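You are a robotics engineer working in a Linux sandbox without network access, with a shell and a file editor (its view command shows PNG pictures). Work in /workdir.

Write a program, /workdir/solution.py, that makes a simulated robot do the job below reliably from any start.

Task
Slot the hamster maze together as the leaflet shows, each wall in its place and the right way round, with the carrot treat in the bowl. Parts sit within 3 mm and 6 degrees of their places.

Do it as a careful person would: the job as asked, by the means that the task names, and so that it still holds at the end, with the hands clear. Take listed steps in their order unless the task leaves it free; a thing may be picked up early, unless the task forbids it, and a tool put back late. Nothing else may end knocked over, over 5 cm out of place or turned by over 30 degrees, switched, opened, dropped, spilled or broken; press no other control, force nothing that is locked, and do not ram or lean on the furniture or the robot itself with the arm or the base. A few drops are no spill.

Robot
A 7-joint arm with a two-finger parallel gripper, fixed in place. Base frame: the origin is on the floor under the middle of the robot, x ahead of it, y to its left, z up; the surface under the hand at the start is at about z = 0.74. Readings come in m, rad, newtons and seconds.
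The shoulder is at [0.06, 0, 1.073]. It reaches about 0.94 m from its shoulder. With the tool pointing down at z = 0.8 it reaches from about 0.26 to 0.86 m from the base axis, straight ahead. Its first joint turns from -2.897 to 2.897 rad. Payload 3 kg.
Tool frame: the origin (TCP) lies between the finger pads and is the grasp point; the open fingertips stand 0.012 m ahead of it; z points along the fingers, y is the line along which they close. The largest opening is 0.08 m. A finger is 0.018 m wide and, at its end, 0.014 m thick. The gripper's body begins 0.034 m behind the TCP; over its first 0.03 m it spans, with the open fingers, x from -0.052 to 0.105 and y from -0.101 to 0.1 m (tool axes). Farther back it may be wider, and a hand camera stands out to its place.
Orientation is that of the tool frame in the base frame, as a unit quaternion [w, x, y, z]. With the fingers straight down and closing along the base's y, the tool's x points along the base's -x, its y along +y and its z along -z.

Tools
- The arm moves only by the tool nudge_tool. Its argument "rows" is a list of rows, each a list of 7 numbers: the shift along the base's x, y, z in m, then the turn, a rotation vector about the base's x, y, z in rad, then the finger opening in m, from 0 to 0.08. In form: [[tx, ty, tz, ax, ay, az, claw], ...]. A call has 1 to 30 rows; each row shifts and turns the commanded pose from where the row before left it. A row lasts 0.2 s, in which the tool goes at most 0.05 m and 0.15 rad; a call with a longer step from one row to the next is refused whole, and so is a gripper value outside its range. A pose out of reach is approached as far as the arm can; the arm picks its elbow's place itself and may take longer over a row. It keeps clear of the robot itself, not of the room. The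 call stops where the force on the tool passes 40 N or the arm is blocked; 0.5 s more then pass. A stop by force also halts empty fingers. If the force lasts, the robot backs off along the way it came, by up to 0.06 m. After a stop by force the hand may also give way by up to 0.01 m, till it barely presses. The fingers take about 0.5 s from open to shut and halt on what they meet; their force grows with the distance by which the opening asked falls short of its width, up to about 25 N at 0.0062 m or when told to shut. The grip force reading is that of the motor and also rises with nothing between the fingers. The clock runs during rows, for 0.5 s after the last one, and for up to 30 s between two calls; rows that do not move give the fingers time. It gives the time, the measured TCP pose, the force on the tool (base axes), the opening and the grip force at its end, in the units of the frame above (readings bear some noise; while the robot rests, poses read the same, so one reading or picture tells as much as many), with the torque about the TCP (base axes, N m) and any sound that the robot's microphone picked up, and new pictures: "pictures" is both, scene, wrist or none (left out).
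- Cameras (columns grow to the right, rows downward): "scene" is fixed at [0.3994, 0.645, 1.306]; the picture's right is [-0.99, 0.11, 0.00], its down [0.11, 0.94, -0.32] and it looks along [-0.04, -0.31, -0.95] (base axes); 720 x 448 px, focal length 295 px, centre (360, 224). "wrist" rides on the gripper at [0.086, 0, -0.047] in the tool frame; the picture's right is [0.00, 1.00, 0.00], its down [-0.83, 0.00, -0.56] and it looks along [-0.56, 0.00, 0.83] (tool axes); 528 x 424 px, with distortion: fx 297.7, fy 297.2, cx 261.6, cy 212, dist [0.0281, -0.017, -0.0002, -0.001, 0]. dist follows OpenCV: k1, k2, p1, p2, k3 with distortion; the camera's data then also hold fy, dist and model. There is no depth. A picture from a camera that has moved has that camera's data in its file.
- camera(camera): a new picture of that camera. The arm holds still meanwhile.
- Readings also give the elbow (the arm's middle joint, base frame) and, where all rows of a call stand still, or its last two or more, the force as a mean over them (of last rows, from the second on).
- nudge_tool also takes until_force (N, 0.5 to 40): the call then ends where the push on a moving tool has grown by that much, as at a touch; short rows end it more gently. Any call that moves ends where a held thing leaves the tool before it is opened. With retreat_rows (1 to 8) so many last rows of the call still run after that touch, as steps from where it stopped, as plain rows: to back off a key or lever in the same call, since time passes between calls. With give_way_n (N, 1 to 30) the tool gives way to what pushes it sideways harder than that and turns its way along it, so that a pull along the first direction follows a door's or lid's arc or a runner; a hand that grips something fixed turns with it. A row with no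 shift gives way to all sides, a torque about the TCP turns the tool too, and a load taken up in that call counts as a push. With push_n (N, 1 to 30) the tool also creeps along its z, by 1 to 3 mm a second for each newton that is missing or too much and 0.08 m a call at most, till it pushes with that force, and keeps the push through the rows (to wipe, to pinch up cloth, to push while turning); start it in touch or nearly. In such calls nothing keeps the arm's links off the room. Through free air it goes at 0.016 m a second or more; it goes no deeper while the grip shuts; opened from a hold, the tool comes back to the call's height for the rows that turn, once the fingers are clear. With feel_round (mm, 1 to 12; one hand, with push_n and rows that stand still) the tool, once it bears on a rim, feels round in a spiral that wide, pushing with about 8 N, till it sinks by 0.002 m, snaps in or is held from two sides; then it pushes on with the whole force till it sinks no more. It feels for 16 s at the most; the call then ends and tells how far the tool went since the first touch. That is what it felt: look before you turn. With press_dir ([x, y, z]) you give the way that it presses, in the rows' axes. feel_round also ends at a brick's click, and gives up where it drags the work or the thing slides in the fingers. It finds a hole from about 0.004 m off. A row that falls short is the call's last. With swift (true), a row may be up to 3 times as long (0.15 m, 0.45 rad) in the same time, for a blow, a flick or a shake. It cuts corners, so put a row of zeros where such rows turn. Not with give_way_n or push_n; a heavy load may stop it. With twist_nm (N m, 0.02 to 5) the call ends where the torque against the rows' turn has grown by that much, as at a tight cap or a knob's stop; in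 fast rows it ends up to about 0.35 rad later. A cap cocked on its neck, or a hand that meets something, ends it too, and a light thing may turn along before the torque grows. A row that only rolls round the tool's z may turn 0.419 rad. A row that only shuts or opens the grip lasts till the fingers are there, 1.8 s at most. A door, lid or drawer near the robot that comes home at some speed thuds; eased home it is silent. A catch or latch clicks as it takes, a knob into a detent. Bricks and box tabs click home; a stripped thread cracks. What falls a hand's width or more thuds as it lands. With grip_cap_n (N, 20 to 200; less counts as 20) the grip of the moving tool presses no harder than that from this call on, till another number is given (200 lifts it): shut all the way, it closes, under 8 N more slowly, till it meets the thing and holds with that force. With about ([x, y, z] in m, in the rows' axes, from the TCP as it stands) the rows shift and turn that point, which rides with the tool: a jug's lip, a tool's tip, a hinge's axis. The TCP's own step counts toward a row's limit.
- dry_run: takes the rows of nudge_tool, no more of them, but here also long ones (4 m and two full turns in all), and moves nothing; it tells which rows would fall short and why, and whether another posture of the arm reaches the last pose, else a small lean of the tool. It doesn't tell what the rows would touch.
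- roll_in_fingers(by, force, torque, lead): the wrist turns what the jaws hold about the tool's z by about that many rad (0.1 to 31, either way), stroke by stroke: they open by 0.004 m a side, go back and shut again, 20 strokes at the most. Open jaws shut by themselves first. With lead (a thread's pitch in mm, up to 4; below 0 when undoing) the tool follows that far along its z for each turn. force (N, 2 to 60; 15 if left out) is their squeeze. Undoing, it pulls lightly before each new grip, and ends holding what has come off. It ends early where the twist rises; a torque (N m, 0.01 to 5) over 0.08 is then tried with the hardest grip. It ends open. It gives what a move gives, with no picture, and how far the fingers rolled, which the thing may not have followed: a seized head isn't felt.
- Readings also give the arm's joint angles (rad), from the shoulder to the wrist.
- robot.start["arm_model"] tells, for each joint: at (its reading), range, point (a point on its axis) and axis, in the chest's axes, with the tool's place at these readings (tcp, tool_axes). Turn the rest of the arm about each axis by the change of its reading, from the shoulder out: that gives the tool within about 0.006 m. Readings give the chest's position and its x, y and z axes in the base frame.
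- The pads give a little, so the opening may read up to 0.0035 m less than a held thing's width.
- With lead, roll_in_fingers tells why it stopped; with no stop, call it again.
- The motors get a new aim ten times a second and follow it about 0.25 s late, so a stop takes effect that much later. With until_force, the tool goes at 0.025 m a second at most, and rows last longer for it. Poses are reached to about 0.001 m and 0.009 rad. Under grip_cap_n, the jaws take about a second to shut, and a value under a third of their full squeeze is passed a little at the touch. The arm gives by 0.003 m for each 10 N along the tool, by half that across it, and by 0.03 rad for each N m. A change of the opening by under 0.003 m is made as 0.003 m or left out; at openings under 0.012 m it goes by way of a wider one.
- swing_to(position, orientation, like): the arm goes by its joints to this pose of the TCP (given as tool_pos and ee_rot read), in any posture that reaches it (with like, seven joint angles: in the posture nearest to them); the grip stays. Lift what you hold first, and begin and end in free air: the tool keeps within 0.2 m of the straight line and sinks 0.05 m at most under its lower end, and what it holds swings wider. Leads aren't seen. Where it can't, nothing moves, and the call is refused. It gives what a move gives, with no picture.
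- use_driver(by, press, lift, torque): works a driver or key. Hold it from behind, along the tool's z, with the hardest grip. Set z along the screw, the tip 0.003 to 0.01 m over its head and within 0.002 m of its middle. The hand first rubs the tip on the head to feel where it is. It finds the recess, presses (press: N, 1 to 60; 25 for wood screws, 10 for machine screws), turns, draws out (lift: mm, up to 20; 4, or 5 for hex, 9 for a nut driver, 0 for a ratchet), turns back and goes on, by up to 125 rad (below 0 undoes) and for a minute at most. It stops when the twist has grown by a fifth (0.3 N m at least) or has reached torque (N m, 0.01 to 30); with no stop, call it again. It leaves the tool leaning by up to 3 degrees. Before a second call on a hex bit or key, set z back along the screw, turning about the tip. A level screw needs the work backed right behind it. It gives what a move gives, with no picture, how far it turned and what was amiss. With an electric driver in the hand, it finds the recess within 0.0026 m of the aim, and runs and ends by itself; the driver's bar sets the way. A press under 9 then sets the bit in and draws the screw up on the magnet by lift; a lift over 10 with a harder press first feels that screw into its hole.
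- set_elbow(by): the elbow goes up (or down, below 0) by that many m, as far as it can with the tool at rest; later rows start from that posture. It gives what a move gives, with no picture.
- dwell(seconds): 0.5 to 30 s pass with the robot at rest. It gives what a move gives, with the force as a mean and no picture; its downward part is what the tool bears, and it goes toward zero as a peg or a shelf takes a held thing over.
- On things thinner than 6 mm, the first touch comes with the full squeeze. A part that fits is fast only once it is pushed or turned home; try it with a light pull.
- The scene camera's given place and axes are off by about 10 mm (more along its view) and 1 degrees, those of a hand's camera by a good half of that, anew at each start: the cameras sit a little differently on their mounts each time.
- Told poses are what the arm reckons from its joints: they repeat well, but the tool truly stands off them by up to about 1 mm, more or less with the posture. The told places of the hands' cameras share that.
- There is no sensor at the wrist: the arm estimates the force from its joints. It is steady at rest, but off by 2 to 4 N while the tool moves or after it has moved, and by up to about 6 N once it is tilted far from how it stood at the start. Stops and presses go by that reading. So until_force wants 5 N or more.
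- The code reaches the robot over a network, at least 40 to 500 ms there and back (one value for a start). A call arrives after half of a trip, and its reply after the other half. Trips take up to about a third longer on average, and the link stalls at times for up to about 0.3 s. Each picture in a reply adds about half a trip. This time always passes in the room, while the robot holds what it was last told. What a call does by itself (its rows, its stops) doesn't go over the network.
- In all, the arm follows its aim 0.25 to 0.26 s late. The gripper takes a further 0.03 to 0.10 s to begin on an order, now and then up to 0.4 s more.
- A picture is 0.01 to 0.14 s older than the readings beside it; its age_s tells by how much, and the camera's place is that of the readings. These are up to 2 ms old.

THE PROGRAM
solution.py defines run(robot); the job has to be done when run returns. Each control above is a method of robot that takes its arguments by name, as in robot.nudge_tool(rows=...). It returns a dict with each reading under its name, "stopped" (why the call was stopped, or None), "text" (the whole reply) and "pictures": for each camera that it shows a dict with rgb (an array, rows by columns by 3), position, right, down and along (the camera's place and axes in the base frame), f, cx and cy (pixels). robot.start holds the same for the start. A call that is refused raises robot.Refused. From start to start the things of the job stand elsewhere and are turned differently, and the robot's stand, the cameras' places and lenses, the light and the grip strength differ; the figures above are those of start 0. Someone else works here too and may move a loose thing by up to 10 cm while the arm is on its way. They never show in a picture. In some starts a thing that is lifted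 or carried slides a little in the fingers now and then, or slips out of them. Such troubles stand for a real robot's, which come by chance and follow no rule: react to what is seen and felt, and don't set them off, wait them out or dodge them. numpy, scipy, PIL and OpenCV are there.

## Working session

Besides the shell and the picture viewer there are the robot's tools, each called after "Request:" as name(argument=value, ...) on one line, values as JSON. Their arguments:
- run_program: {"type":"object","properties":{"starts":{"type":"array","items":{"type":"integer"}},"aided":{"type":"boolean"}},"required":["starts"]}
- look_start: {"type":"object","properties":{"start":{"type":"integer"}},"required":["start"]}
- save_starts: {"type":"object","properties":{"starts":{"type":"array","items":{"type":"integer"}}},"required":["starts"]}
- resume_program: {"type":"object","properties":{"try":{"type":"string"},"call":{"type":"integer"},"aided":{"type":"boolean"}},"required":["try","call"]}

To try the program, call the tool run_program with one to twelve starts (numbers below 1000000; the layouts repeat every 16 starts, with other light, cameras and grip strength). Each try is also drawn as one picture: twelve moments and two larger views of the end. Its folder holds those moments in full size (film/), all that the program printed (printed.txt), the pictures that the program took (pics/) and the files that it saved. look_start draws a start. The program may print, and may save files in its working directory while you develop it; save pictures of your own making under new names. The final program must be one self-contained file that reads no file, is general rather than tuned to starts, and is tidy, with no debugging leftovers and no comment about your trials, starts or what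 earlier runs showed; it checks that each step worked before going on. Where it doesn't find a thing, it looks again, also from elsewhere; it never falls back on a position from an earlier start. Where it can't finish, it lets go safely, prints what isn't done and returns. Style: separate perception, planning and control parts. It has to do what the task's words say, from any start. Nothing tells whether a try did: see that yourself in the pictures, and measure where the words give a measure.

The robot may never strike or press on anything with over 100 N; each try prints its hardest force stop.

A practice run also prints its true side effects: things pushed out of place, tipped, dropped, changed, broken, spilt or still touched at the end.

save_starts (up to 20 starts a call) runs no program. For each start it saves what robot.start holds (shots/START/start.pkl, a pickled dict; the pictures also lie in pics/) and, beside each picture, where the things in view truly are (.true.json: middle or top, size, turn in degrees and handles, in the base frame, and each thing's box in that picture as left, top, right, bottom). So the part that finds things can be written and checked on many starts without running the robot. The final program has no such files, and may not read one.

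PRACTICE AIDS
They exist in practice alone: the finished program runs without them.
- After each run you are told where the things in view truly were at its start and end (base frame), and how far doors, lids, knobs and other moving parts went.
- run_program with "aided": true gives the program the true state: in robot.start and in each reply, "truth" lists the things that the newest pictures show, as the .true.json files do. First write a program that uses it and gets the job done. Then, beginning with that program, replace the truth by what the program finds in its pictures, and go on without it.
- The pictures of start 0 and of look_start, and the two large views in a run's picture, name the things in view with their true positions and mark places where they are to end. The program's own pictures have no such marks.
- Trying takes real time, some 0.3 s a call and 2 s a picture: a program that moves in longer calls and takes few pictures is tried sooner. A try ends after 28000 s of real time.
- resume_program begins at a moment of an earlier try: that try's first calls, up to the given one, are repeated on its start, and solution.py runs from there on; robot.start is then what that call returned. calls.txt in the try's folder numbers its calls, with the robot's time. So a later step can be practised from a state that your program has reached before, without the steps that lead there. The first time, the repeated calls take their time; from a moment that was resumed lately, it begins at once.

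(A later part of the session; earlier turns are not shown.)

```bash
cd /workdir && cat src/70_job.py
```

```text
# ----------------------------------------------------------------------------------------------
# The job
# ----------------------------------------------------------------------------------------------

FLOOR_VIEWS = [viewpoint((0, -0.02, 0), 0.30, 0, -10 * DEG), viewpoint((0.11, -0.04, 0), 0.27, 0, -25 * DEG),
               viewpoint((-0.11, -0.04, 0), 0.27, 0, -25 * DEG), viewpoint((0, -0.02, 0), 0.22, 90 * DEG),
               viewpoint((0, -0.02, 0), 0.22, -45 * DEG)]
RACK_VIEWS = {LONG: camera_at((-0.303, -0.09, 0.235)), CROSS: camera_at((0.14, 0.0, 0.195), -90 * DEG)}
OVERVIEWS = {shape: [viewpoint((x, 0.01, 0), 0.40, 0, lean * DEG, swing * DEG)
                     for lean, swing in ((-3, 16), (-22, -16))]
             for shape, x in ((LONG, -0.15), (CROSS, 0.13))}
SEARCH_PLACES = np.array([(x, y, BOARD_Z) for y in (-0.15, 0.05) for x in (-0.22, 0.17, 0.0, -0.42, 0.38)])
ATTEMPTS = 18
SEATED, SWING_HEIGHT = 0.0025, 0.35


class Job:
    """Builds the maze. It keeps track of where each part is, and has perception, planning and the arm work together.

    `latest` holds the overviews that are still up to date, and `before` those from before a wall was moved.
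    `dropped` tells that the part in work has fallen from the fingers, and `tried` lists the places at which they have
    worked on it since.
    """

    def __init__(self, robot):
        self.start = robot.start
        self.arm, self.reach = Arm(robot), Reach(robot.start)
        self.parts, self.done = leaflet_parts(), []
        self.survey = self.held = None
        self.latest, self.before, self.dropped, self.tried = {}, {}, False, []
        kinds = (self.walls(LONG), RACKS[LONG]), (self.walls(CROSS), RACKS[CROSS]), (self.posts(), POST_STANDS)
        for kind, frames in kinds:
            for part, frame in zip(kind, frames):
                part.frame = frame

    def walls(self, shape):
        return [part for part in self.parts if isinstance(part, Wall) and part.shape is shape]

    def posts(self):
        return [part for part in self.parts if isinstance(part, Post)]

    def others(self, *parts):
        return [box for other in self.parts if other not in parts and other.frame is not None
                for box in other.boxes(other.frame)]

    def alike(self, post):
        return [wall_box(wall.shape, wall.frame, 0.002) for wall in self.walls(LONG) + self.walls(CROSS)
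                if wall.colour == post.colour]

    def obstacles(self, part=None):
        return fixed_boxes() + self.others(part)

    # Getting about

    def way_to(self, goal):
        """The way up, across and down to a pose, over everything on the board.

        Small parts would roll off the table if they fell far or near its edge. So the bowl and the carrot are
        carried low, and a post over the middle of the board.
        """
        arm, part = self.arm, self.held and self.held.part
        corners = [arm.aim, goal]
        if isinstance(part, Post) and abs(goal[0, 3] - arm.aim[0, 3]) > 0.05:
            inner = [shifted(tool, max(-0.01 - tool[1, 3], 0) * EY) for tool in corners]
            corners[1:1] = [tool for tool in inner if self.reach.joints(at_height(tool, 0.22)) is not None]
        way = [arm.aim] + [tool for leg in pairwise(corners) for tool in self.reach.route(*leg, 0.015)]
        sags = (0, self.held.sag) if part else ()
        load = [box for sag in sags for box in part.boxes(shifted(self.held.in_hand, sag * EZ))]
        heights = travel_heights(way, arm.opening, load, self.obstacles(part))
        if isinstance(part, (Bowl, Carrot)):
            return [at_height(tool, z) for tool, z in zip(way, ndimage.maximum_filter1d(heights, 5))] + [goal]
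        corners = [at_height(tool, max(heights.max(), tool[2, 3])) for tool in corners]
        return [corners[0]] + [tool for leg in pairwise(corners) for tool in self.reach.route(*leg)] + [goal]

    def travel(self, goal):
        """Goes to a pose. If a joint comes to its end on the way, the arm is lifted and swung into a better posture."""
        arm = self.arm
        stopped = arm.move(*self.way_to(goal), rest=2)
        if stopped == arm.OUT_OF_REACH and (above := self.reach.easy(at_height(goal, SWING_HEIGHT))) is not None:
            arm.move(*self.reach.lifted(arm.joints, SWING_HEIGHT))
            if arm.tool[2, 3] > SWING_HEIGHT - 0.08:
                arm.swing(above, self.reach.joints(above))
                stopped = arm.move(*self.way_to(goal), rest=2)
        if stopped:
            raise Trouble(f"the arm was stopped on its way ({stopped})")
        arm.settle()

    def go_to_look(self, tools):
        """Goes to the first of these poses that can be reached, or near it."""
        for tool in tools:
            tool = self.reach.easy(tool)
            if tool is not None:
                least, = travel_heights([tool], self.arm.opening, [], self.obstacles())
                return self.travel(at_height(tool, max(tool[2, 3], least)))
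        raise Trouble("a place to look from is out of reach")

    def look(self, part=None):
        return self.survey.sighted(self.survey.view(self.arm.look(), self.others(part)))

    def look_at(self, point, distance, yaw, part=None, swing=0.0):
        """A view of a point, with the wrist near a given yaw, from where nothing known is in the way if that can be."""
        tools = [viewpoint(point, distance, yaw + turn * DEG, lean * DEG, swing)
                 for lean in (0, -24) for turn in (0, 30, -30, 60, -60, 90, -90)]
        around = point + 0.01 * np.array([EX, -EX, EY, -EY])
        self.go_to_look(sorted(tools, key=lambda tool: hidden(self.others(part), tool @ MOUNT, around).sum()))
        return self.look(part)

    def look_twice(self, part, distance):
        point, yaw = apply(part.frame, part.middle), yaw_of(self.arm.aim)
        return [self.look_at(point, distance, yaw, part, swing * DEG) for swing in (-20, 20)]

    def overview(self, rack, part=None):
        """Two views of the maze and a rack, always from the same places. They also show whether anything has slid."""
        pictures = []
        for tool in OVERVIEWS[rack]:
            self.go_to_look([tool])
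            pictures.append(self.arm.look())
        move = self.survey.follow(pictures, self.others(part))
        self.set_board(self.survey.board)
        for placed in self.done:
            placed.frame = move @ placed.frame
        self.latest = {rack: [self.survey.view(picture, self.others(part)) for picture in pictures]}
        return [self.survey.sighted(view) for view in self.latest[rack]]

    # Finding things

    def set_board(self, board):
        self.arm.frame = self.reach.board = board

    def find_maze_floor(self):
        """Finds the board roughly in the first pictures, and then exactly from several places over the maze floor."""
        arm = self.arm
        pictures = [Picture(self.start["pictures"][name], arm.gap) for name in ("scene", "wrist")]
        self.set_board(find_board(pictures, arm.tool))
        for _ in range(3):
            pictures = []
            for tool in FLOOR_VIEWS:
                self.go_to_look([tool, FLOOR_VIEWS[0]])
                pictures.append(arm.look())
                if len(pictures) == 1:
                    self.set_board(match_floor(pictures[0], arm.frame))
            boards = [arm.frame @ pose(grooves * (GROOVE_Y[1] - GROOVE_Y[0]) * EY) for grooves in (0, -1, 1)]
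            surveys = [Survey(pictures, board, self.others()) for board in boards]
            self.survey = max(surveys, key=lambda survey: survey.quality)
            self.set_board(self.survey.board)
            if self.survey.quality > 0.65:
                arm.skew = self.survey.skew
                return
        raise Trouble("The maze floor was not found.")

    def read_rack(self, shape):
        """Tells which wall stands where in a rack, and which way round. Of two alike, the inner one goes first."""
        views = self.overview(shape)
        self.go_to_look([RACK_VIEWS[shape]])
        close = self.look()
        walls, slots = self.walls(shape), RACKS[shape]
        colours = np.array([wall_colour(close, shape, slot) for slot in slots])
        misfit = np.linalg.norm(np.array([PAINTS[wall.colour] for wall in walls])[:, None] - colours, axis=2)
        in_order = np.outer(range(len(walls)), range(len(slots)))
        for wall, k in zip(walls, linear_sum_assignment(misfit - 1e-6 * in_order)[1]):
            wall.frame = slots[k]
        for wall in walls:
            for view in views + [close]:
                view.blockers = self.others(wall) + finger_boxes(view.tool, view.picture.gap, 0.001)
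            frame, _ = place_in_slot(views + [close], shape, wall.frame)
            wall.frame = wall.rest = right_way_round(wall, close, frame)

    def read_stands(self):
        """Tells which post is in which stand."""
        self.go_to_look([viewpoint(np.mean([stand[:3, 3] for stand in POST_STANDS], axis=0) + 0.066 * EZ, 0.22)])
        view = self.look()
        redness = [hues(view.colours(apply(stand, POST_HEAD_Z * EZ))[0])[0] for stand in POST_STANDS]
        for post in self.posts():
            post.frame = POST_STANDS[(np.argmax if post.colour == "red" else np.argmin)(redness)]

    def find_small(self, part, near):
        """Looks for the bowl, the carrot or a post, first near a point and then all over the board."""
        locate = {Bowl: locate_bowl, Carrot: locate_carrot, Post: locate_post}[type(part)]
        for place in sorted(SEARCH_PLACES, key=lambda place: np.linalg.norm(place - near)):
            views = []
            for swing in (-12, 12) if isinstance(part, Post) else (0,):
                self.go_to_look([viewpoint(place, 0.3 + 0.04 * isinstance(part, Post), swing=swing * DEG)])
                views.append(self.look(part))
            spots = head_spots(part, self.alike(part), *views) if isinstance(part, Post) else ground_spots(part, *views)
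            for spot in spots[:3]:
                close = [self.look_at(spot, 0.18, 30 * DEG, part, swing * DEG) for swing in (-15, 15)]
                frame, share = locate(part, views + close, spot)
                if share > 0.4:
                    return frame
        return None

    def read_slot(self, wall, slot):
        """The pose of a wall that stands in a rack slot."""
        views = self.overview(wall.shape, wall)
        self.go_to_look([RACK_VIEWS[wall.shape]])
        return place_in_slot(views + [self.look(wall)], wall.shape, slot)[0]

    def find_wall(self, wall, last):
        """Looks for a wall where it was left, wherever its paint newly shows, and where else it may have fallen.

        A wall that slips out of the fingers as it is lifted usually drops back into its slot.
        """
        overviews = {rack: self.overview(rack, wall) for rack in self.before}
        views = overviews[wall.shape]
        if self.dropped and still_there(wall, views, self.before[wall.shape]):
            return slot_at(wall.rest)
        leads = [] if self.dropped else [last]
        leads += [search_wall(wall, overviews[rack], before) for rack, before in self.before.items()]
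        for rough in leads + [at_height(last, BOARD_Z), wall.rest, wall.home]:
            if (frame := self.look_over(wall, views, rough)) is not None:
                return frame
        return None

    def look_over(self, wall, views, rough):
        """The pose of a wall that is near a rough pose, from these views and closer ones, or None."""
        middle = apply(rough, wall.middle)
        for yaw, enough in ((30, 0.65), (-60, 0.5)) if on_table(middle) else ():
            views = views + [self.look_at(middle, 0.27, yaw * DEG, wall, swing * DEG) for swing in (-22, 22)]
            frame, share = locate_wall(wall, views, rough)
            if share > enough:
                return frame
        return None

    def find(self, part):
        """Finds a part again, beginning where it was last seen."""
        last, part.frame = part.frame, None
        if isinstance(part, Wall):
            frame, self.dropped = self.find_wall(part, last), False
            racked = frame is not None and slot_at(frame) is not None
            part.frame = self.read_slot(part, slot_at(frame)) if racked else frame
        elif last is None:
            part.frame = self.find_small(part, SEARCH_PLACES[int(isinstance(part, Carrot))])
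        else:
            self.overview(LONG)
            part.frame = self.find_small(part, apply(last, part.middle))
        if part.frame is None:
            raise Trouble(f"the {part.name} was not found")

    def check(self, part):
        """Looks whether a part is where it was left, and notes its pose. Returns whether it is."""
        if isinstance(part, Carrot):
            bowl = self.parts[0]
            return carrot_in_bowl(part, self.look_at(part.frame[:3, 3], 0.16, yaw_of(self.arm.aim), part), bowl.frame)
        views = self.overview(part.shape, part) if isinstance(part, Wall) else self.look_twice(part, 0.17)
        frame, share = confirm(part, views, part.frame)
        if share > 0.3:
            part.frame = frame
        return share > 0.3

    # Moving a part

    def clasp(self, part):
        if self.arm.grip(0.0):
            raise Trouble(f"the {part.name} stood in the way of a finger")
        if not part.least_gap < self.arm.gap < 1.5 * part.width:
            raise Trouble(f"the {part.name} is not in the fingers")

    def take(self, part, hold):
        """Grips a part and lifts it a little. A part that is not held in a rack is first checked to be still there."""
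        arm, self.latest = self.arm, {}
        arm.opening = open_width(part)
        self.travel(shifted(part.frame @ hold, 0.042 * (part.frame[:3, 2] if isinstance(part, Wall) else EZ)))
        if not isinstance(part, Wall):
            view = self.survey.view(arm.look(), self.others(part))
            if view.shows(box_points(part.boxes(part.frame)[-1], 0.005)).mean() > 0.8:
                spread = (0.001, 0.001, 0.0003, 0, 0, 0)
                frame, share = fit_pose(cues_of(part, [view]), [part.frame], spread, part.middle)
                if share < 0.3:
                    raise Trouble(f"the {part.name} is no longer where it was")
                part.frame = frame
                arm.move(shifted(frame @ hold, 0.030 * EZ), rest=0)
        if arm.move(part.frame @ hold, pace=0.01, until_force=6):
            raise Trouble(f"the fingers met something at the {part.name}")
        self.clasp(part)
        if not isinstance(part, Wall):
            part.rest = as_held(part, part.frame, hold)
        self.held = follow(part, self.survey.view(arm.look(), []))
        arm.move(shifted(arm.aim, way_out(part)), pace=0.008, rest=0)

    def carry_over(self, goal, height):
        self.travel(shifted(goal, (height + self.held.sag + 0.01) * EZ) @ inverse(self.held.in_hand))

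    def release(self, frame):
        arm, part, self.held = self.arm, self.held.part, None
        part.frame = frame
< truncated lines 286-402 >
... + LOOSE)
        arm.move(shifted(arm.aim, 0.04 * EZ), pace=0.01, rest=0)
        post.frame = home

    def plan_home(self, part):
        candidates = [(cost, hold) for cost, hold in holds(part) if in_sight(part, hold)]
        return plan_carry(part, candidates, homes(part, self.survey.floor), self.obstacles(part), self.reach)

    def carry_home(self, part, hold, goal):
        self.take(part, hold)
        self.carry_over(goal, part.entry)
        self.release(self.seat(goal, part.entry))

    # After a mishap

    def handy_slots(self, wall):
        """The free rack slots, first those from which a wall can be carried home."""
        def rank(slot):
            return self.planned_at(wall, slot, self.plan_home) is None, np.linalg.norm(slot[:2, 3])

        return sorted(free_slots(wall, self.others(wall)), key=rank)

    def rack(self):
        """Stands the held wall in the rack. It is first pressed on a rail, which sets it level in the fingers."""
        arm, wall, depth = self.arm, self.held.part, RAIL_Z - BOARD_Z
        in_hands = self.held.in_hand, self.held.gripped
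        for along, in_hand, slot in product((0, 0.02, -0.02), in_hands, self.handy_slots(wall)):
            self.held.in_hand, hold, slot = in_hand, inverse(in_hand), slot @ pose(along * EX)
            if feasible(slot @ hold, [wall.width + LOOSE], self.obstacles(wall), self.reach):
                break
        else:
            raise Trouble(f"no slot can be reached with the {wall.name}")
        on_rail = slot @ pose((0, np.mean(RAIL_SIDES), depth))
        self.carry_over(on_rail, 0.0)
        arm.lower((on_rail @ hold)[2, 3] - 0.012, 6.0)
        arm.press(10.0)
        view = self.survey.view(arm.look(), [])
        wall.frame = on_rail
        self.held = follow(wall, view)
        arm.move(shifted(arm.aim, 0.008 * EZ), pace=0.008, rest=2)
        self.seat(slot, depth)
        self.release(slot)
        wall.frame = self.read_slot(wall, slot)

    def set_down(self):
        """Lowers the held part where it is until it rests on something, and lets go."""
        arm = self.arm
        arm.lower((at_height(self.held.part.home, TABLE_Z) @ inverse(self.held.in_hand))[2, 3], 5.0)
        self.release(arm.tool @ self.held.in_hand)

    def put_back(self):
        """Puts a small part back where it was taken from."""
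        part = self.held.part
        self.carry_over(part.rest, part.entry)
        if isinstance(part, Post) and tilt(part.rest) < 10 * DEG:
            self.release(self.seat(part.rest, part.entry + 0.002))
        else:
            self.set_down()

    def let_go(self):
        """Frees the hand after a mishap. Returns whether the part's place is known afterwards."""
        arm, part = self.arm, self.held and self.held.part
        try:
            if isinstance(part, Wall) and part.least_gap < arm.gap < 1.5 * part.width:
                self.rack()
                return True
            if part and arm.gap > part.least_gap:
                (self.set_down if isinstance(part, Wall) else self.put_back)()
        except Trouble as trouble:
            print(f"{part.name}: {trouble}")
            if self.held and arm.gap > part.least_gap:
                self.set_down()
        self.dropped = self.held is not None
        if self.dropped:
            part.frame, self.held = arm.tool @ self.held.in_hand, None
        arm.grip(min(arm.gap + 0.02, WIDE_OPEN))
        arm.move(at_height(arm.aim, max(arm.aim[2, 3], 0.16)))
        return False

    # Small parts that can't be taken where they are

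    def planned_at(self, part, frame, plan):
        """The plan that there would be for a part if it were at another pose."""
        frame, part.frame = part.frame, frame
        result = plan(part)
        part.frame = frame
        return result

    def rake(self, part, plan):
        """Slides a small part to a place for which there is a plan, with a post that then goes back where it was."""
        arm = self.arm
        post = min((post for post in self.posts() if post is not part),
                   key=lambda post: np.linalg.norm(post.frame[:3, 3] - part.frame[:3, 3]))
        obstacles = fixed_boxes() + self.others(part, post)
        rakes = list(islice(plan_rakes(part, post, obstacles, self.reach), 12))
        if not rakes:
            raise Trouble(f"the {part.name} can't be reached")
        hold, way, end = next((rake for rake in rakes if self.planned_at(part, rake[2], plan)), rakes[0])
        self.take(post, hold)
        self.carry_over(way[0], BOWL_HEIGHT)
        self.bring(shifted(way[0], (BOWL_HEIGHT + 0.01) * EZ), 2)
        if not arm.lower((way[0] @ inverse(self.held.in_hand))[2, 3]):
            arm.move(*(shifted(arm.aim, frame[:3, 3] - way[0][:3, 3]) for frame in way[1:]), pace=0.03, until_force=7)
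            part.frame = end
        self.put_back()

    def rearrange(self, part, plan):
        """Puts a part down anew as planned, or first slides it to where that can be done."""
        planned = plan(part)
        if planned:
            hold, goal = planned
            self.take(part, hold)
            self.travel(shifted(goal @ inverse(self.held.in_hand), 0.015 * EZ))
            self.set_down()
        else:
            self.rake(part, plan)
        return False

    # Fallen walls

    def plan_pinch(self, wall):
        return plan_pinch(wall, free_slots(wall, self.others(wall)), self.obstacles(wall), self.reach)

    def plan_lifting(self, wall, holds_of):
        @cache
        def places():
            return [place for place in trestle_places(wall, self.survey.floor, obstacles)
                    if self.planned_at(wall, place, self.plan_pinch)]

        obstacles = self.obstacles(wall)
        return plan_lifting(holds_of(wall, obstacles), places, obstacles, self.reach) if lying(wall.frame) else None

    def lift_clear(self):
        """Raises the held wall a little, and aside if it would catch on something on its way up."""
        arm, wall = self.arm, self.held.part
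        raised = shifted(arm.aim, 0.015 * EZ)
        aside = way_up(raised, arm.gap, wall_box(wall.shape, self.held.in_hand), self.obstacles(wall))
        if arm.move(raised, shifted(raised, aside + 0.005 * EZ), pace=0.008, until_force=6):
            raise Trouble(f"the {wall.name} is caught on something")

    def pinch(self, wall, tool, opening, hold):
        """Takes a fallen wall by its faces and stands it in the rack. It lines up with the fingers as they rise."""
        arm = self.arm
        arm.opening = opening
        self.travel(shifted(tool, APPROACH * wall.frame[:3, 2]))
        if arm.move(tool, pace=0.01, until_force=6):
            raise Trouble(f"the fingers met something at the {wall.name}")
        arm.grip(0.0)
        arm.move(shifted(tool, 0.015 * EZ), pace=0.008)
        if arm.move(shifted(arm.aim, -wall.shape.height * tool[2, 2] * EZ), pace=0.01, until_force=6):
            raise Trouble(f"the {wall.name} is caught on something")
        self.clasp(wall)
        self.held = Held(wall, inverse(hold))
        self.lift_clear()
        self.rack()

    def lay_on_trestle(self, wall, tool, hold, width, place):
        """Lifts a lying wall by its edges onto the standing walls, where it can be taken by its faces."""
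        arm = self.arm
        arm.opening = edge_opening(width)
        self.travel(shifted(tool, 0.04 * EZ))
        tool = shifted(tool, difference(arm.aim, self.look(wall).tool)[0])
        if arm.move(shifted(tool, 0.008 * EZ), pace=0.01, until_force=6):
            raise Trouble(f"the fingers met something at the {wall.name}")
        arm.lower(tool[2, 3] - 0.006, 5.0, pace=0.001)
        arm.grip(0.0)
        if abs(arm.gap - width) > 0.005:
            raise Trouble(f"the {wall.name} is not in the fingers")
        self.held = Held(wall, inverse(hold))
        arm.move(shifted(arm.aim, 0.008 * EZ), pace=0.008)
        self.lift_clear()
        self.carry_over(place, 0.0)
        self.set_down()
        self.follow_up(wall)

    def touch(self, first):
        """Brings the shut fingers down beside a fallen wall."""
        self.arm.opening = 0.0
        self.travel(shifted(first, 0.04 * EZ))
        if self.arm.move(first, pace=0.008, until_force=6):
            raise Trouble("the fingers met something on their way down")

    def back_off(self, way):
        back = shifted(self.arm.aim, -0.004 * way)
        self.arm.move(back, shifted(back, 0.04 * EZ), pace=0.01, rest=0)

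    def shove(self, wall, path, end):
        """Pushes a fallen wall along with the shut fingers."""
        arm = self.arm
        self.touch(path[0])
        arm.move(*path[1:], pace=0.004, until_force=6)
        wall.frame = shifted(end, difference(arm.aim, path[-1])[0] * (1, 1, 0))
        self.back_off(unit(difference(path[1], path[0])[0]))
        self.follow_up(wall)

    def right(self, wall, arc, way):
        """Presses on the end of a wedged wall and takes it upright, so that it drops into its slot."""
        arm = self.arm
        self.touch(shifted(arc[0], -RUN_UP * way))
        arm.move(shifted(arc[0], RUN_UP * way), pace=0.002, until_force=6)
        arm.rub([shifted(arm.aim, difference(tool, arc[0])[0]) for tool in arc[1:]], 7.0, way)
        self.back_off(way)
        self.find(wall)

    def follow_up(self, wall):
        """Looks where a fallen wall has got to after it was moved."""
        frame = self.look_over(wall, self.overview(wall.shape, wall), wall.frame)
        if frame is None:
            raise Trouble(f"the {wall.name} is not where it was put")
        wall.frame = frame

    def remedies(self, wall):
        """Steps toward standing a fallen wall in its rack again: the surest means first, or a shove that allows it."""
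        obstacles, others = self.obstacles(wall), self.others(wall)
        if planned := plan_righting(wall, obstacles, self.reach):
            yield self.right, planned
        shoves = plan_shoves(wall, obstacles, self.reach)
        for plan, act in ((self.plan_pinch, self.pinch),
                          (partial(self.plan_lifting, holds_of=edge_holds), self.lay_on_trestle),
                          (partial(self.plan_lifting, holds_of=slit_holds), self.lay_on_trestle)):
            if planned := plan(wall):
                yield act, planned
            if planned := next((shove for shove in shoves if self.planned_at(wall, shove[1], plan)), None):
                yield self.shove, planned
        least = openness(wall, wall.frame, others) + MM
        if shoves := [(path, end) for path, end in shoves if len(path) < 12 and openness(wall, end, others) > least]:
            yield self.shove, max(shoves, key=lambda shove: openness(wall, shove[1], others))

    def rescue(self, wall):
        """Takes one step with a fallen wall. What has been tried twice at the same place is passed over."""
        if CROSS not in self.before:
            self.before[CROSS] = self.overview(CROSS, wall)
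        self.latest, middle = {}, apply(wall.frame, wall.middle)
        tries = sum(np.linalg.norm(place - middle) < 0.005 for place in self.tried)
        remedies = list(islice(self.remedies(wall), tries // 2 + 1))
        if not remedies:
            raise Trouble(f"the {wall.name} can't be reached")
        self.tried.append(middle)
        act, planned = remedies[tries // 2 % len(remedies)]
        act(wall, *planned)

    # The order of work

    def advance(self, part):
        """Takes one step toward bringing a part home. Returns whether its place is known afterwards."""
        obstacles = self.obstacles(part)
        if isinstance(part, (Wall, Post)) and above_home(part, self.survey.floor):
            (self.press_home if isinstance(part, Wall) else self.straighten)(part)
            return self.check(part)
        if isinstance(part, Wall):
            if slot_at(part.frame) is None:
                self.rescue(part)
                return True
            if not self.before or abs((inverse(part.rest) @ part.frame)[1, 3]) > 0.01:
                self.before = {part.shape: self.latest.get(part.shape) or self.overview(part.shape)}
            part.rest = part.frame
        if isinstance(part, Bowl) and tilt(part.frame) > 50 * DEG:
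            return self.rearrange(part, lambda bowl: plan_tipping(bowl, obstacles, self.reach))
        if plan := self.plan_home(part):
            self.carry_home(part, *plan)
            return self.check(part)
        if isinstance(part, Post):
            places = [place for place in resting_places(part, obstacles)
                      if self.planned_at(part, place, self.plan_home)]
            return self.rearrange(part, lambda post: plan_carry(post, holds(post), places, obstacles, self.reach))
        if not isinstance(part, Wall):
            self.rake(part, self.plan_home)
            return False
        plan = plan_carry(part, holds(part), self.handy_slots(part)[:1], obstacles, self.reach)
        if not plan:
            raise Trouble(f"the {part.name} can't be reached")
        self.take(part, plan[0])
        self.rack()
        return True

    def fit(self, part, known=True):
        """Brings a part home, whatever happens to it on the way. Returns whether it is there."""
        known, self.before, self.tried = known and part.frame is not None, {}, []
        for attempt in range(ATTEMPTS + 1):
            try:
                if not known:
                    self.find(part)
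                if at_home(part, self.survey.floor):
                    return True
                if attempt < ATTEMPTS:
                    known = self.advance(part)
            except Trouble as trouble:
                print(f"{part.name}: {trouble}")
                known = self.let_go()
                if part.frame is None:
                    break
        return False

    def recheck_posts(self):
        """Work on one post can tip the other in its hole, so each is looked at again after the other was touched."""
        for post in self.posts() * 3:
            seen = self.check(post)
            if seen and at_home(post, self.survey.floor):
                return
            self.done.remove(post)
            if not self.fit(post, seen):
                return
            self.done.append(post)

    def prepare(self):
        self.find_maze_floor()
        for shape in (CROSS, LONG):
            self.read_rack(shape)
        self.read_stands()

    def build(self):
        self.prepare()
        for part in self.parts:
            if part not in self.done:
                if not self.fit(part):
                    break
                self.done.append(part)
        else:
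            self.recheck_posts()
        self.go_to_look(FLOOR_VIEWS)


def run(robot):
    job = Job(robot)
    try:
        job.build()
    except Trouble as trouble:
        print(trouble)
    left = [part.name for part in job.parts if part not in job.done]
    print(f"Not in place: {', '.join(left)}." if left else "The maze is complete.")
```

```bash
cd /workdir && grep -n "^def \|^class \|^# " src/50_plan.py && sed -n '/^def shove_path/,/^def plan_righting/p' src/50_plan.py | head -120; diff old/src_ctx16a/50_plan.py src/50_plan.py | head -150
```

```text
1:# ----------------------------------------------------------------------------------------------
2:# Planning
3:# ----------------------------------------------------------------------------------------------
5:def tool_down(position, yaw=0.0, lean=0.0):
11:def camera_at(position, yaw=0.0, lean=0.0):
15:def yaw_of(tool):
19:def viewpoint(target, distance, yaw=0.0, lean=0.0, swing=0.0):
25:class Reach:
112:def box_points(box, spacing):
130:def finger_points(opening):
134:def room_for_hand(tool, openings, obstacles, margin):
147:def travel_heights(way, opening, load, obstacles):
165:def clears(wall, hold):
170:def holds(part):
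200:def homes(part, floor):
209:def nearest_home(part, floor):
213:def at_home(part, floor):
221:def above_home(part, floor):
229:def slot_at(frame):
240:def free_slots(wall, obstacles):
247:def open_width(part):
251:def way_out(part):
257:def way_up(tool, opening, load, obstacles):
267:def strain(tool, openings, obstacles, reach, margin=0.006):
280:def feasible(tool, openings, obstacles, reach, margin=0.006):
284:def awkward(tool, reach):
290:def plan_carry(part, candidates, goals, obstacles, reach):
308:def edge_hold(cost, frame, x, z, width, yaw=0, roll=0, leans=(0, 8)):
321:def edge_holds(wall, _):
334:def lying(frame):
338:def pressed(shape, frame, spot, obstacles):
348:def slit_holds(wall, obstacles):
371:def edge_opening(width):
375:def trestle_places(wall, floor, obstacles):
393:def plan_lifting(candidates, places, obstacles, reach):
403:def plan_pinch(wall, slots, obstacles, reach):
426:def shove_way(frame, edge):
431:def shove_touches(wall, edge, obstacles, reach):
449:def shove_ends(wall, way, obstacles):
468:def plan_shoves(wall, obstacles, reach):
488:def plan_righting(wall, obstacles, reach):
510:def openness(wall, frame, others):
515:def plan_tipping(bowl, obstacles, reach):
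524:def slides(part, obstacles):
553:def plan_rakes(part, post, obstacles, reach):
573:def resting_places(post, obstacles):
126c126
< RUN_UP, SHOVE_STEP, SKIM = 0.006, 0.012, 0.0016
---
> APPROACH, RUN_UP, SHOVE_STEP, SKIM = 0.038, 0.006, 0.004, 0.0016
376,377c376,381
<     """Poses for a lying wall on top of the walls in the cross rack or in the maze, with its top edge jutting out."""
<     x, y, z = LONG.half + 0.02, np.mean(GROOVE_Y[2:] if wall.shape is LONG else GROOVE_Y), SEAT_Z + LONG.height
---
>     """Poses for a lying wall on top of the walls in the cross rack or in the maze, with its top edge jutting out.
> 
>     A cross wall lies a little off the maze's middle, where its slits would let it tip.
>     """
>     x, z = LONG.half + 0.02, SEAT_Z + LONG.height
>     y = np.mean(GROOVE_Y[2:]) if wall.shape is LONG else np.mean(GROOVE_Y) - 0.007
415a420
>                 and feasible(shifted(tool, APPROACH * wall.frame[:3, 2]), [opening], obstacles, reach)
430a436
>     yaws = np.array([90, -90, 0, 180] if lying(frame) else [0, 180, 90, -90]) * DEG
432c438
<     for share, lean, yaw in product(shares, np.array([0, 15, -15, 30, -30]) * DEG, np.array([0, 180, 90, -90]) * DEG):
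---
>     for share, lean, yaw in product(shares, np.array([0, 15, -15, 30, -30]) * DEG, yaws):
450c456
<     for _ in range(11):
---
>     for _ in range(33):
465,466c471
<     A wall that leans is only pushed lengthwise. Where the ground steps up, the fingers rise ahead of it and take the
<     wall's edge with them.
---
>     A wall that leans is only pushed lengthwise. Where the pushed edge goes up a step, the fingers climb with it.
470,471c475,476
<         way = shove_way(wall.frame, edge)
<         paths = [[shifted(tool, -RUN_UP * way), tool] for tool in shove_touches(wall, edge, obstacles, reach)]
---
>         way, shoves = shove_way(wall.frame, edge), []
>         tools, shifts = list(shove_touches(wall, edge, obstacles, reach)), [-RUN_UP * way, 0 * way]
473,478c478,481
<             for path in paths:
<                 tips = apply(path[-1], finger_points(0.0))
<                 step = ground_level(apply(path[-1], FINGERTIP * EZ) + 0.04 * way) + SKIM - tips[:, 2].min()
<                 path.append(shifted(path[-1], SHOVE_STEP * way + max(step, 0) * EZ))
<             paths = [path for path in paths if feasible(path[-1], [0.0], obstacles, reach)]
<             if not paths:
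---
>             rise = (apply(end, wall.middle + edge) - apply(wall.frame, wall.middle + edge) - shifts[-1])[2]
>             shifts.append(shifts[-1] + SHOVE_STEP * way + np.clip(rise, 0, SHOVE_STEP / 2) * EZ)
>             tools = [tool for tool in tools if feasible(shifted(tool, shifts[-1]), [0.0], obstacles, reach)]
>             if not tools:
480c483,484
<             found.append((paths[0].copy(), end))
---
>             shoves.append(([shifted(tools[0], shift) for shift in shifts], end))
>         found += shoves[:1:-3]
```

```bash
cd /workdir && sed -n 280,405p src/70_job.py; cat dev.py | head -90; cat build.sh
```

```text
    def carry_over(self, goal, height):
        self.travel(shifted(goal, (height + self.held.sag + 0.01) * EZ) @ inverse(self.held.in_hand))

    def release(self, frame):
        arm, part, self.held = self.arm, self.held.part, None
        part.frame = frame
        arm.grip(max(arm.gap, part.width) + LOOSE)
        arm.move(shifted(arm.aim, 0.04 * EZ), pace=0.01, rest=0)

    def sight_load(self):
        """Where the held part is now."""
        part = self.held.part
        if self.arm.gap < part.least_gap:
            raise Trouble("it slipped out of the fingers")
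        view = self.survey.view(self.arm.look(), self.others(part))
        if not self.held.measure(view):
            raise Trouble("it slid in the fingers")
        frame = view.tool @ self.held.in_hand
        view.blockers += part.boxes(frame)
        over_floor = ground_level(frame[:3, 3]) == 0
        part.frame = self.survey.sighted(view, floor=over_floor, rails=not over_floor).tool @ self.held.in_hand
        return part.frame

    def bring(self, target, rounds):
        """Moves the held part to a pose, by sight."""
        arm = self.arm
        for _ in range(rounds):
            frame = self.sight_load()
            shift, turn = difference(target, frame)
            if np.abs(shift[:2]).max() < 0.0003 and np.abs(turn).max() < 0.15 * DEG and abs(shift[2]) < 0.002:
                break
            if arm.move(shifted(turned(arm.aim, turn, frame[:3, 3]), shift), pace=0.015, rest=2, until_force=12):
                raise Trouble("it met something on its way")

    # Setting a part into its place

    def work_in(self, goal, along, across):
        """Rubs the held part to and fro under a light push so that it drops in."""
        tool, yaw = self.arm.aim, 0.3 * across / 0.1 * isinstance(self.held.part, Wall)
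        steps = [(0, across, 0), (along, 0, yaw), (0, -across, 0), (-along, 0, -yaw), (0, across / 2, 0), (0, 0, 0)]
        way = [shifted(turned(tool, turn * EZ, goal[:3, 3]), goal[:3, :2] @ (x, y)) for x, y, turn in steps]
        self.arm.rub(way, 5.0)

    def rises(self, goal):
        """How far each lower corner of the held part is above its place."""
        part = self.held.part
        if isinstance(part, Wall):
            return apply(inverse(goal) @ self.sight_load(), np.outer((-1, 1), part.shape.half * EX))[:, 2]
        return np.full(2, (self.arm.tool @ self.held.in_hand)[2, 3] - goal[2, 3])

    def sink(self, goal, entry):
        """Pushes the held part down into its place for as long as it makes headway. Returns its corners' rises."""
        arm, part = self.arm, self.held.part
        force, rises = 9.0 if isinstance(part, Wall) else 6.0, np.full(2, np.inf)
        for tries_left in (3, 2, 1, 0):
            seated = (goal @ inverse(self.held.in_hand))[2, 3]
            if arm.aim[2, 3] < seated + 0.025 or not arm.lower(seated + 0.008, force):
                arm.lower(seated - 0.005, force, pace=0.002)
            before, rises = rises, self.rises(goal)
            caught_on_end = entry < 0.02 and np.ptp(rises) > 0.004
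            stuck = rises.sum() > before.sum() - 0.002 and not caught_on_end
            if rises.max() < SEATED or isinstance(part, Post) or stuck or not tries_left:
                break
            if caught_on_end:
                nudge = (0.0012 * np.sign(rises[0] - rises[1]), 0, 0.004)
                arm.move(shifted(arm.aim, goal[:3, :3] @ nudge), rest=2)
            elif rises.max() < min(entry - 0.004, 0.025):
                self.work_in(goal, 0.0005, 0.0005)
            else:
                self.work_in(goal, 0.0012, 0.0015)
        return rises

    def seat(self, goal, entry):
        """Sets the held part, from above, into a place that it enters by `entry`. Returns the pose it has got to.

        A wall that sticks deep in the other walls' slits is left there, as drawing it out would lift them too.
        """
        arm, part = self.arm, self.held.part
        hover = shifted(goal, (entry + 0.004) * EZ)
        for along, across in np.array(part.aims) * MM:
            self.bring(hover @ pose((along, across, 0)), 3)
            if isinstance(part, Carrot):
                arm.lower((goal @ inverse(self.held.in_hand))[2, 3])
                return goal
            rises = self.sink(goal, entry)
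            if rises.max() < (SEATED if isinstance(part, Wall) else entry / 2):
                return goal
            if rises.max() < entry / 3 or rises.min() < SEATED and rises.max() < min(entry, 0.012) - 0.0015:
                return part.frame
            arm.move(shifted(arm.aim, (entry + 0.008 - rises.min()) * EZ), pace=0.01, rest=2)
        if isinstance(part, Wall):
            self.overview(part.shape, part)
        raise Trouble(f"the {part.name} does not go into its place")

    def press_home(self, wall):
        """Presses on a wall that stands too high in its place, its higher end first, and feels how high it is then."""
        arm, home, rises = self.arm, nearest_home(wall, self.survey.floor), []
        arm.opening = 0.0
        spots = [(wall.shape.bays[k], 0, wall.shape.height + FINGERTIP) for k in (0, -1)]
        for spot in sorted(spots, key=lambda spot: -apply(wall.frame, spot)[2]):
            top = apply(home, spot)
            tool = min((tool_down(top, yaw * DEG) for yaw in range(-135, 180, 45)),
                       key=lambda tool: strain(shifted(tool, 0.004 * EZ), [0.0], self.obstacles(wall), self.reach)
                       + awkward(tool, self.reach))
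            self.travel(at_height(tool, apply(wall.frame, spot)[2] + 0.02))
            arm.lower(top[2] - 0.004, 12.0)
            arm.press(15.0)
            rises.append(arm.tool[2, 3] - top[2])
            arm.move(shifted(arm.aim, 0.02 * EZ), rest=0)
        wall.frame = shifted(home, max(*rises, 0.0) * EZ)

    def straighten(self, post):
        """Sets a post that leans in its hole upright, by shutting the fingers on its head."""
        arm, home = self.arm, nearest_home(post, self.survey.floor)
        yaw = np.arctan2(post.frame[1, 2], post.frame[0, 2])
        tool = min((tool_down(apply(home, POST_HEAD_Z * EZ), yaw + turn) for turn in (0, np.pi)),
                   key=lambda tool: awkward(tool, self.reach))
        arm.opening = post.width + 0.024
        self.travel(shifted(tool, 0.04 * EZ))
        miss = difference(arm.aim, self.look().tool)[0]
        arm.move(shifted(tool, miss), pace=0.01, until_force=6)
        arm.grip(0.0)
        arm.grip(post.width + LOOSE)
        arm.move(shifted(arm.aim, 0.04 * EZ), pace=0.01, rest=0)
        post.frame = home



# ---- development log (not part of the final program)
import pickle as _pickle, time as _time, base64 as _b64, traceback as _tb
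np.set_printoptions(precision=1, suppress=True, linewidth=190)
_BEFORE = [None]; _LAST = [0]; _STATE = {}; _RESUME = None; _LOG = []; _JOB = [None]; _N = [0]; _TXT = []; _TRUTH = {}; _SUM = []
_print = print
def _log(*a): _TXT.append(' '.join(str(x) for x in a))
def print(*a): _log('>>', *a); _print(f'#{_N[0]}', *a)
def _r(T, ref=None):
    d, r = difference(T, np.eye(4) if ref is None else ref); return f"{d*1000} {r/DEG}"
def _truth(part):
    arm = _JOB[0].arm; reply = arm.robot.last
    c = [t for t in reply.get('truth') or [] if all(w in t['name'] for w in part.name.split()) and 'centre' in t]
    if not c or part.frame is None: return ''
    ref = apply(part.frame, part.middle)
    t = min(c, key=lambda t: np.linalg.norm(apply(inverse(arm.frame), t['centre']) - ref))
    return f"TRUE c{apply(inverse(arm.frame), t['centre'])*1000} yaw {t['yaw']-np.arctan2(arm.frame[1,0],arm.frame[0,0])/DEG:.0f} tilt {t['tilt']} z{(np.array(t['foot_top_z'])-.765)*1000}"
def _p(part, frame=None):
    frame = part.frame if frame is None else frame
    if frame is None: return 'None'
    return f"c{apply(frame, part.middle)*1000} yaw {np.arctan2(frame[1,0],frame[0,0])/DEG:.1f} roll {np.arctan2(frame[2,1],frame[2,2])/DEG:.1f} pitch {-np.arcsin(frame[2,0])/DEG:.1f}"
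class _Robot:
    def __init__(self, robot):
        self._r = robot; self.start = robot.start; self.last = {}; self.Refused = robot.Refused
        if _RESUME: self.start = {**_pickle.loads(_b64.b64decode(_RESUME))['start'], **robot.start}
    def __getattr__(self, name):
        f = getattr(self._r, name)
        def call(**k):
            job = _JOB[0]
            _STATE[_N[0]] = dict(frames=[(p.frame, p.rest, p in job.done) for p in job.parts], held=job.held is not None, floor=job.survey and job.survey.floor, before=_BEFORE[0], board=job.arm.frame)
            rep = f(**k); _N[0] += 1
            if name == 'camera':
                self.last = rep
                d = {c: {**p, 'rgb': cv2.imencode('.png', np.asarray(p['rgb'], np.uint8))[1]} for c, p in rep['pictures'].items()}
                _LOG.append(dict(n=_N[0], pictures=d, truth=rep.get('truth'), gap=job.arm.gap, held=job.held and (job.held.part.name, job.held.in_hand), frames=[(p.name, p.frame) for p in job.parts], floor=job.survey and job.survey.floor, board=job.arm.frame))
                _LAST[0] = len(_LOG) - 1
            elif name != 'dry_run':
                A = job.arm; T = inverse(A.frame) @ turned(tool_pose(rep), A.skew)
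                extra = [l[:100] for l in rep['text'].split('\n') if 'sound' in l or 'hear' in l or 'reach' in l]
                _log(f"   #{_N[0]} {name[:5]} t{rep['clock']:.0f} at{T[:3,3]*1000} off{_r(T, A.aim)} F{A.frame[:3,:3].T@rep['contact_force']} gap {rep['finger_gap']*1000:.1f} q3 {rep['joint angles'][2]:.2f} w{rep['joint angles'][4]:.1f},{rep['joint angles'][5]:.1f}", ('TOUCH' if 'changed by as much' in (rep['stopped'] or '') else (rep['stopped'] or '').replace('stopped in ','')[:45]), *extra)
            return rep
        return call
def _wrap(cls, name, after=None, before=None):
    f = cls[name] if isinstance(cls, dict) else getattr(cls, name)
    def g(self, *a, **k):
        if before: before(self, *a, **k)
        r = f(self, *a, **k)
        if after: after(self, r, *a, **k)
        return r
    if isinstance(cls, dict): cls[name] = g
    else: setattr(cls, name, g)
def _after_measure(self, r, view): _log(f"  pic{len(_LOG)-1} measure {r} slid {_r(self.in_hand, self.gripped)}")
_wrap(HeldRound, 'measure', _after_measure); _wrap(HeldWall, 'measure', _after_measure)
_wrap(Job, 'sight_load', lambda self, r: _log('  sight', _p(self.held.part), _truth(self.held.part)))
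def _before_fit(self, part, *a): _log(f'== {part.name} (call {_N[0]})'); _SUM.append(_N[0])
_wrap(Job, 'overview', lambda self, r, *a: _log(f' overview pics {len(_LOG)-2} {len(_LOG)-1}'))
_wrap(Job, 'fit', before=_before_fit)
_wrap(Job, 'take', before=lambda self, part, hold: _log(f" take {_p(part)} hold {hold[:3,3]*1000} lean {np.arcsin(-hold[2,0])/DEG:.0f}", _truth(part)))
_wrap(Job, 'find', lambda self, r, part: _log(f" found pic{len(_LOG)-1} {_p(part)}", _truth(part)))
_wrap(globals(), 'confirm', lambda part, r, *a: _log(f" confirm pic{len(_LOG)-1} {part.name} {r[1]:.2f} {_p(part, r[0])}", _truth(part)))
for _f in ('locate_bowl', 'locate_carrot', 'locate_post'):
    _wrap(globals(), _f, lambda part, r, *a: _log(f" locate pic{len(_LOG)-1} {r[1]:.2f} {_p(part, r[0])}"))
_wrap(globals(), 'carrot_in_bowl', lambda part, r, *a: _log(f" carrot in bowl pic{len(_LOG)-1} {r}", _truth(part)))
_wrap(Job, 'find_maze_floor', lambda self, r: _log('board', _r(self.survey.board), 'quality', round(self.survey.quality, 2), 'mount', _r(self.survey.mount, MOUNT), 'skew', np.round(self.survey.skew / DEG, 2).tolist()))
_wrap(Job, 'read_rack', lambda self, r, shape: _log('rack', [(w.colour, np.round(w.frame[:2, 3] * 1000, 1).tolist(), round(np.arctan2(w.frame[1,0], w.frame[0,0]) / DEG)) for w in self.walls(shape)]))
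def _init(self, r, robot):
    _JOB[0] = self
    if _RESUME:
        st = _pickle.loads(_b64.b64decode(_RESUME)); _N[0] = st['call']
        self.survey = Survey.__new__(Survey); self.survey.skew = np.zeros(3); self.survey.__dict__.update(st['survey']); self.arm.skew = self.survey.skew; self.set_board(self.survey.board)
        for p, (f, rest, d) in zip(self.parts, st['frames']):
            p.frame, p.rest = f, rest
            if d: self.done.append(p)
        self.prepare = lambda: None
        if st.get('before'):
            k = next(k for k, p in enumerate(self.parts) if p not in self.done); w = self.parts[k]; w.rest = st['before']['frames'][k][0]
            pics = [Picture({**l['pictures']['wrist'], 'rgb': cv2.imdecode(l['pictures']['wrist']['rgb'], 1)}, l['gap']) for l in st['before']['logs']]
            self.before = {w.shape: [self.survey.view(p, self.others(w)) for p in pics]}
_wrap(Job, '__init__', _init)
_wrap(Survey, 'slid_to', lambda self, r, views, last, o: r is last or _log(' ' + o.__name__[:5], 'moved', _r(r)))
_wrap(globals(), 'place_in_slot', lambda views, r, *a: _log(f" in slot pic{len(_LOG)-1} {r[0][:3,3]*1000} {r[1]:.2f}"))
_wrap(Job, 'rises', lambda self, r, goal: _log('  rises', r * 1000))
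_wrap(Job, 'press_home', lambda self, r, wall: _log(' pressed', _p(wall)))
_wrap(Job, 'rack', before=lambda self: _log(' rack'))
_run = run
def run(robot):
    t0 = _time.time()
    try: _run(_Robot(robot))
    except Exception: print(_tb.format_exc()[-700:])
#!/bin/sh
cd /workdir; cat src/[0-9]*.py > sol.py; cp sol.py solution.py
[ "$1" = dev ] && cat dev.py >> solution.py
python -c "import solution"
```

```bash
cd /workdir && cp -r src old/src_ctx17a && ./build.sh dev && python lint.py 120
```

```text
unused run
local likeliest {'row'}
local measure {'view'}
long []
```

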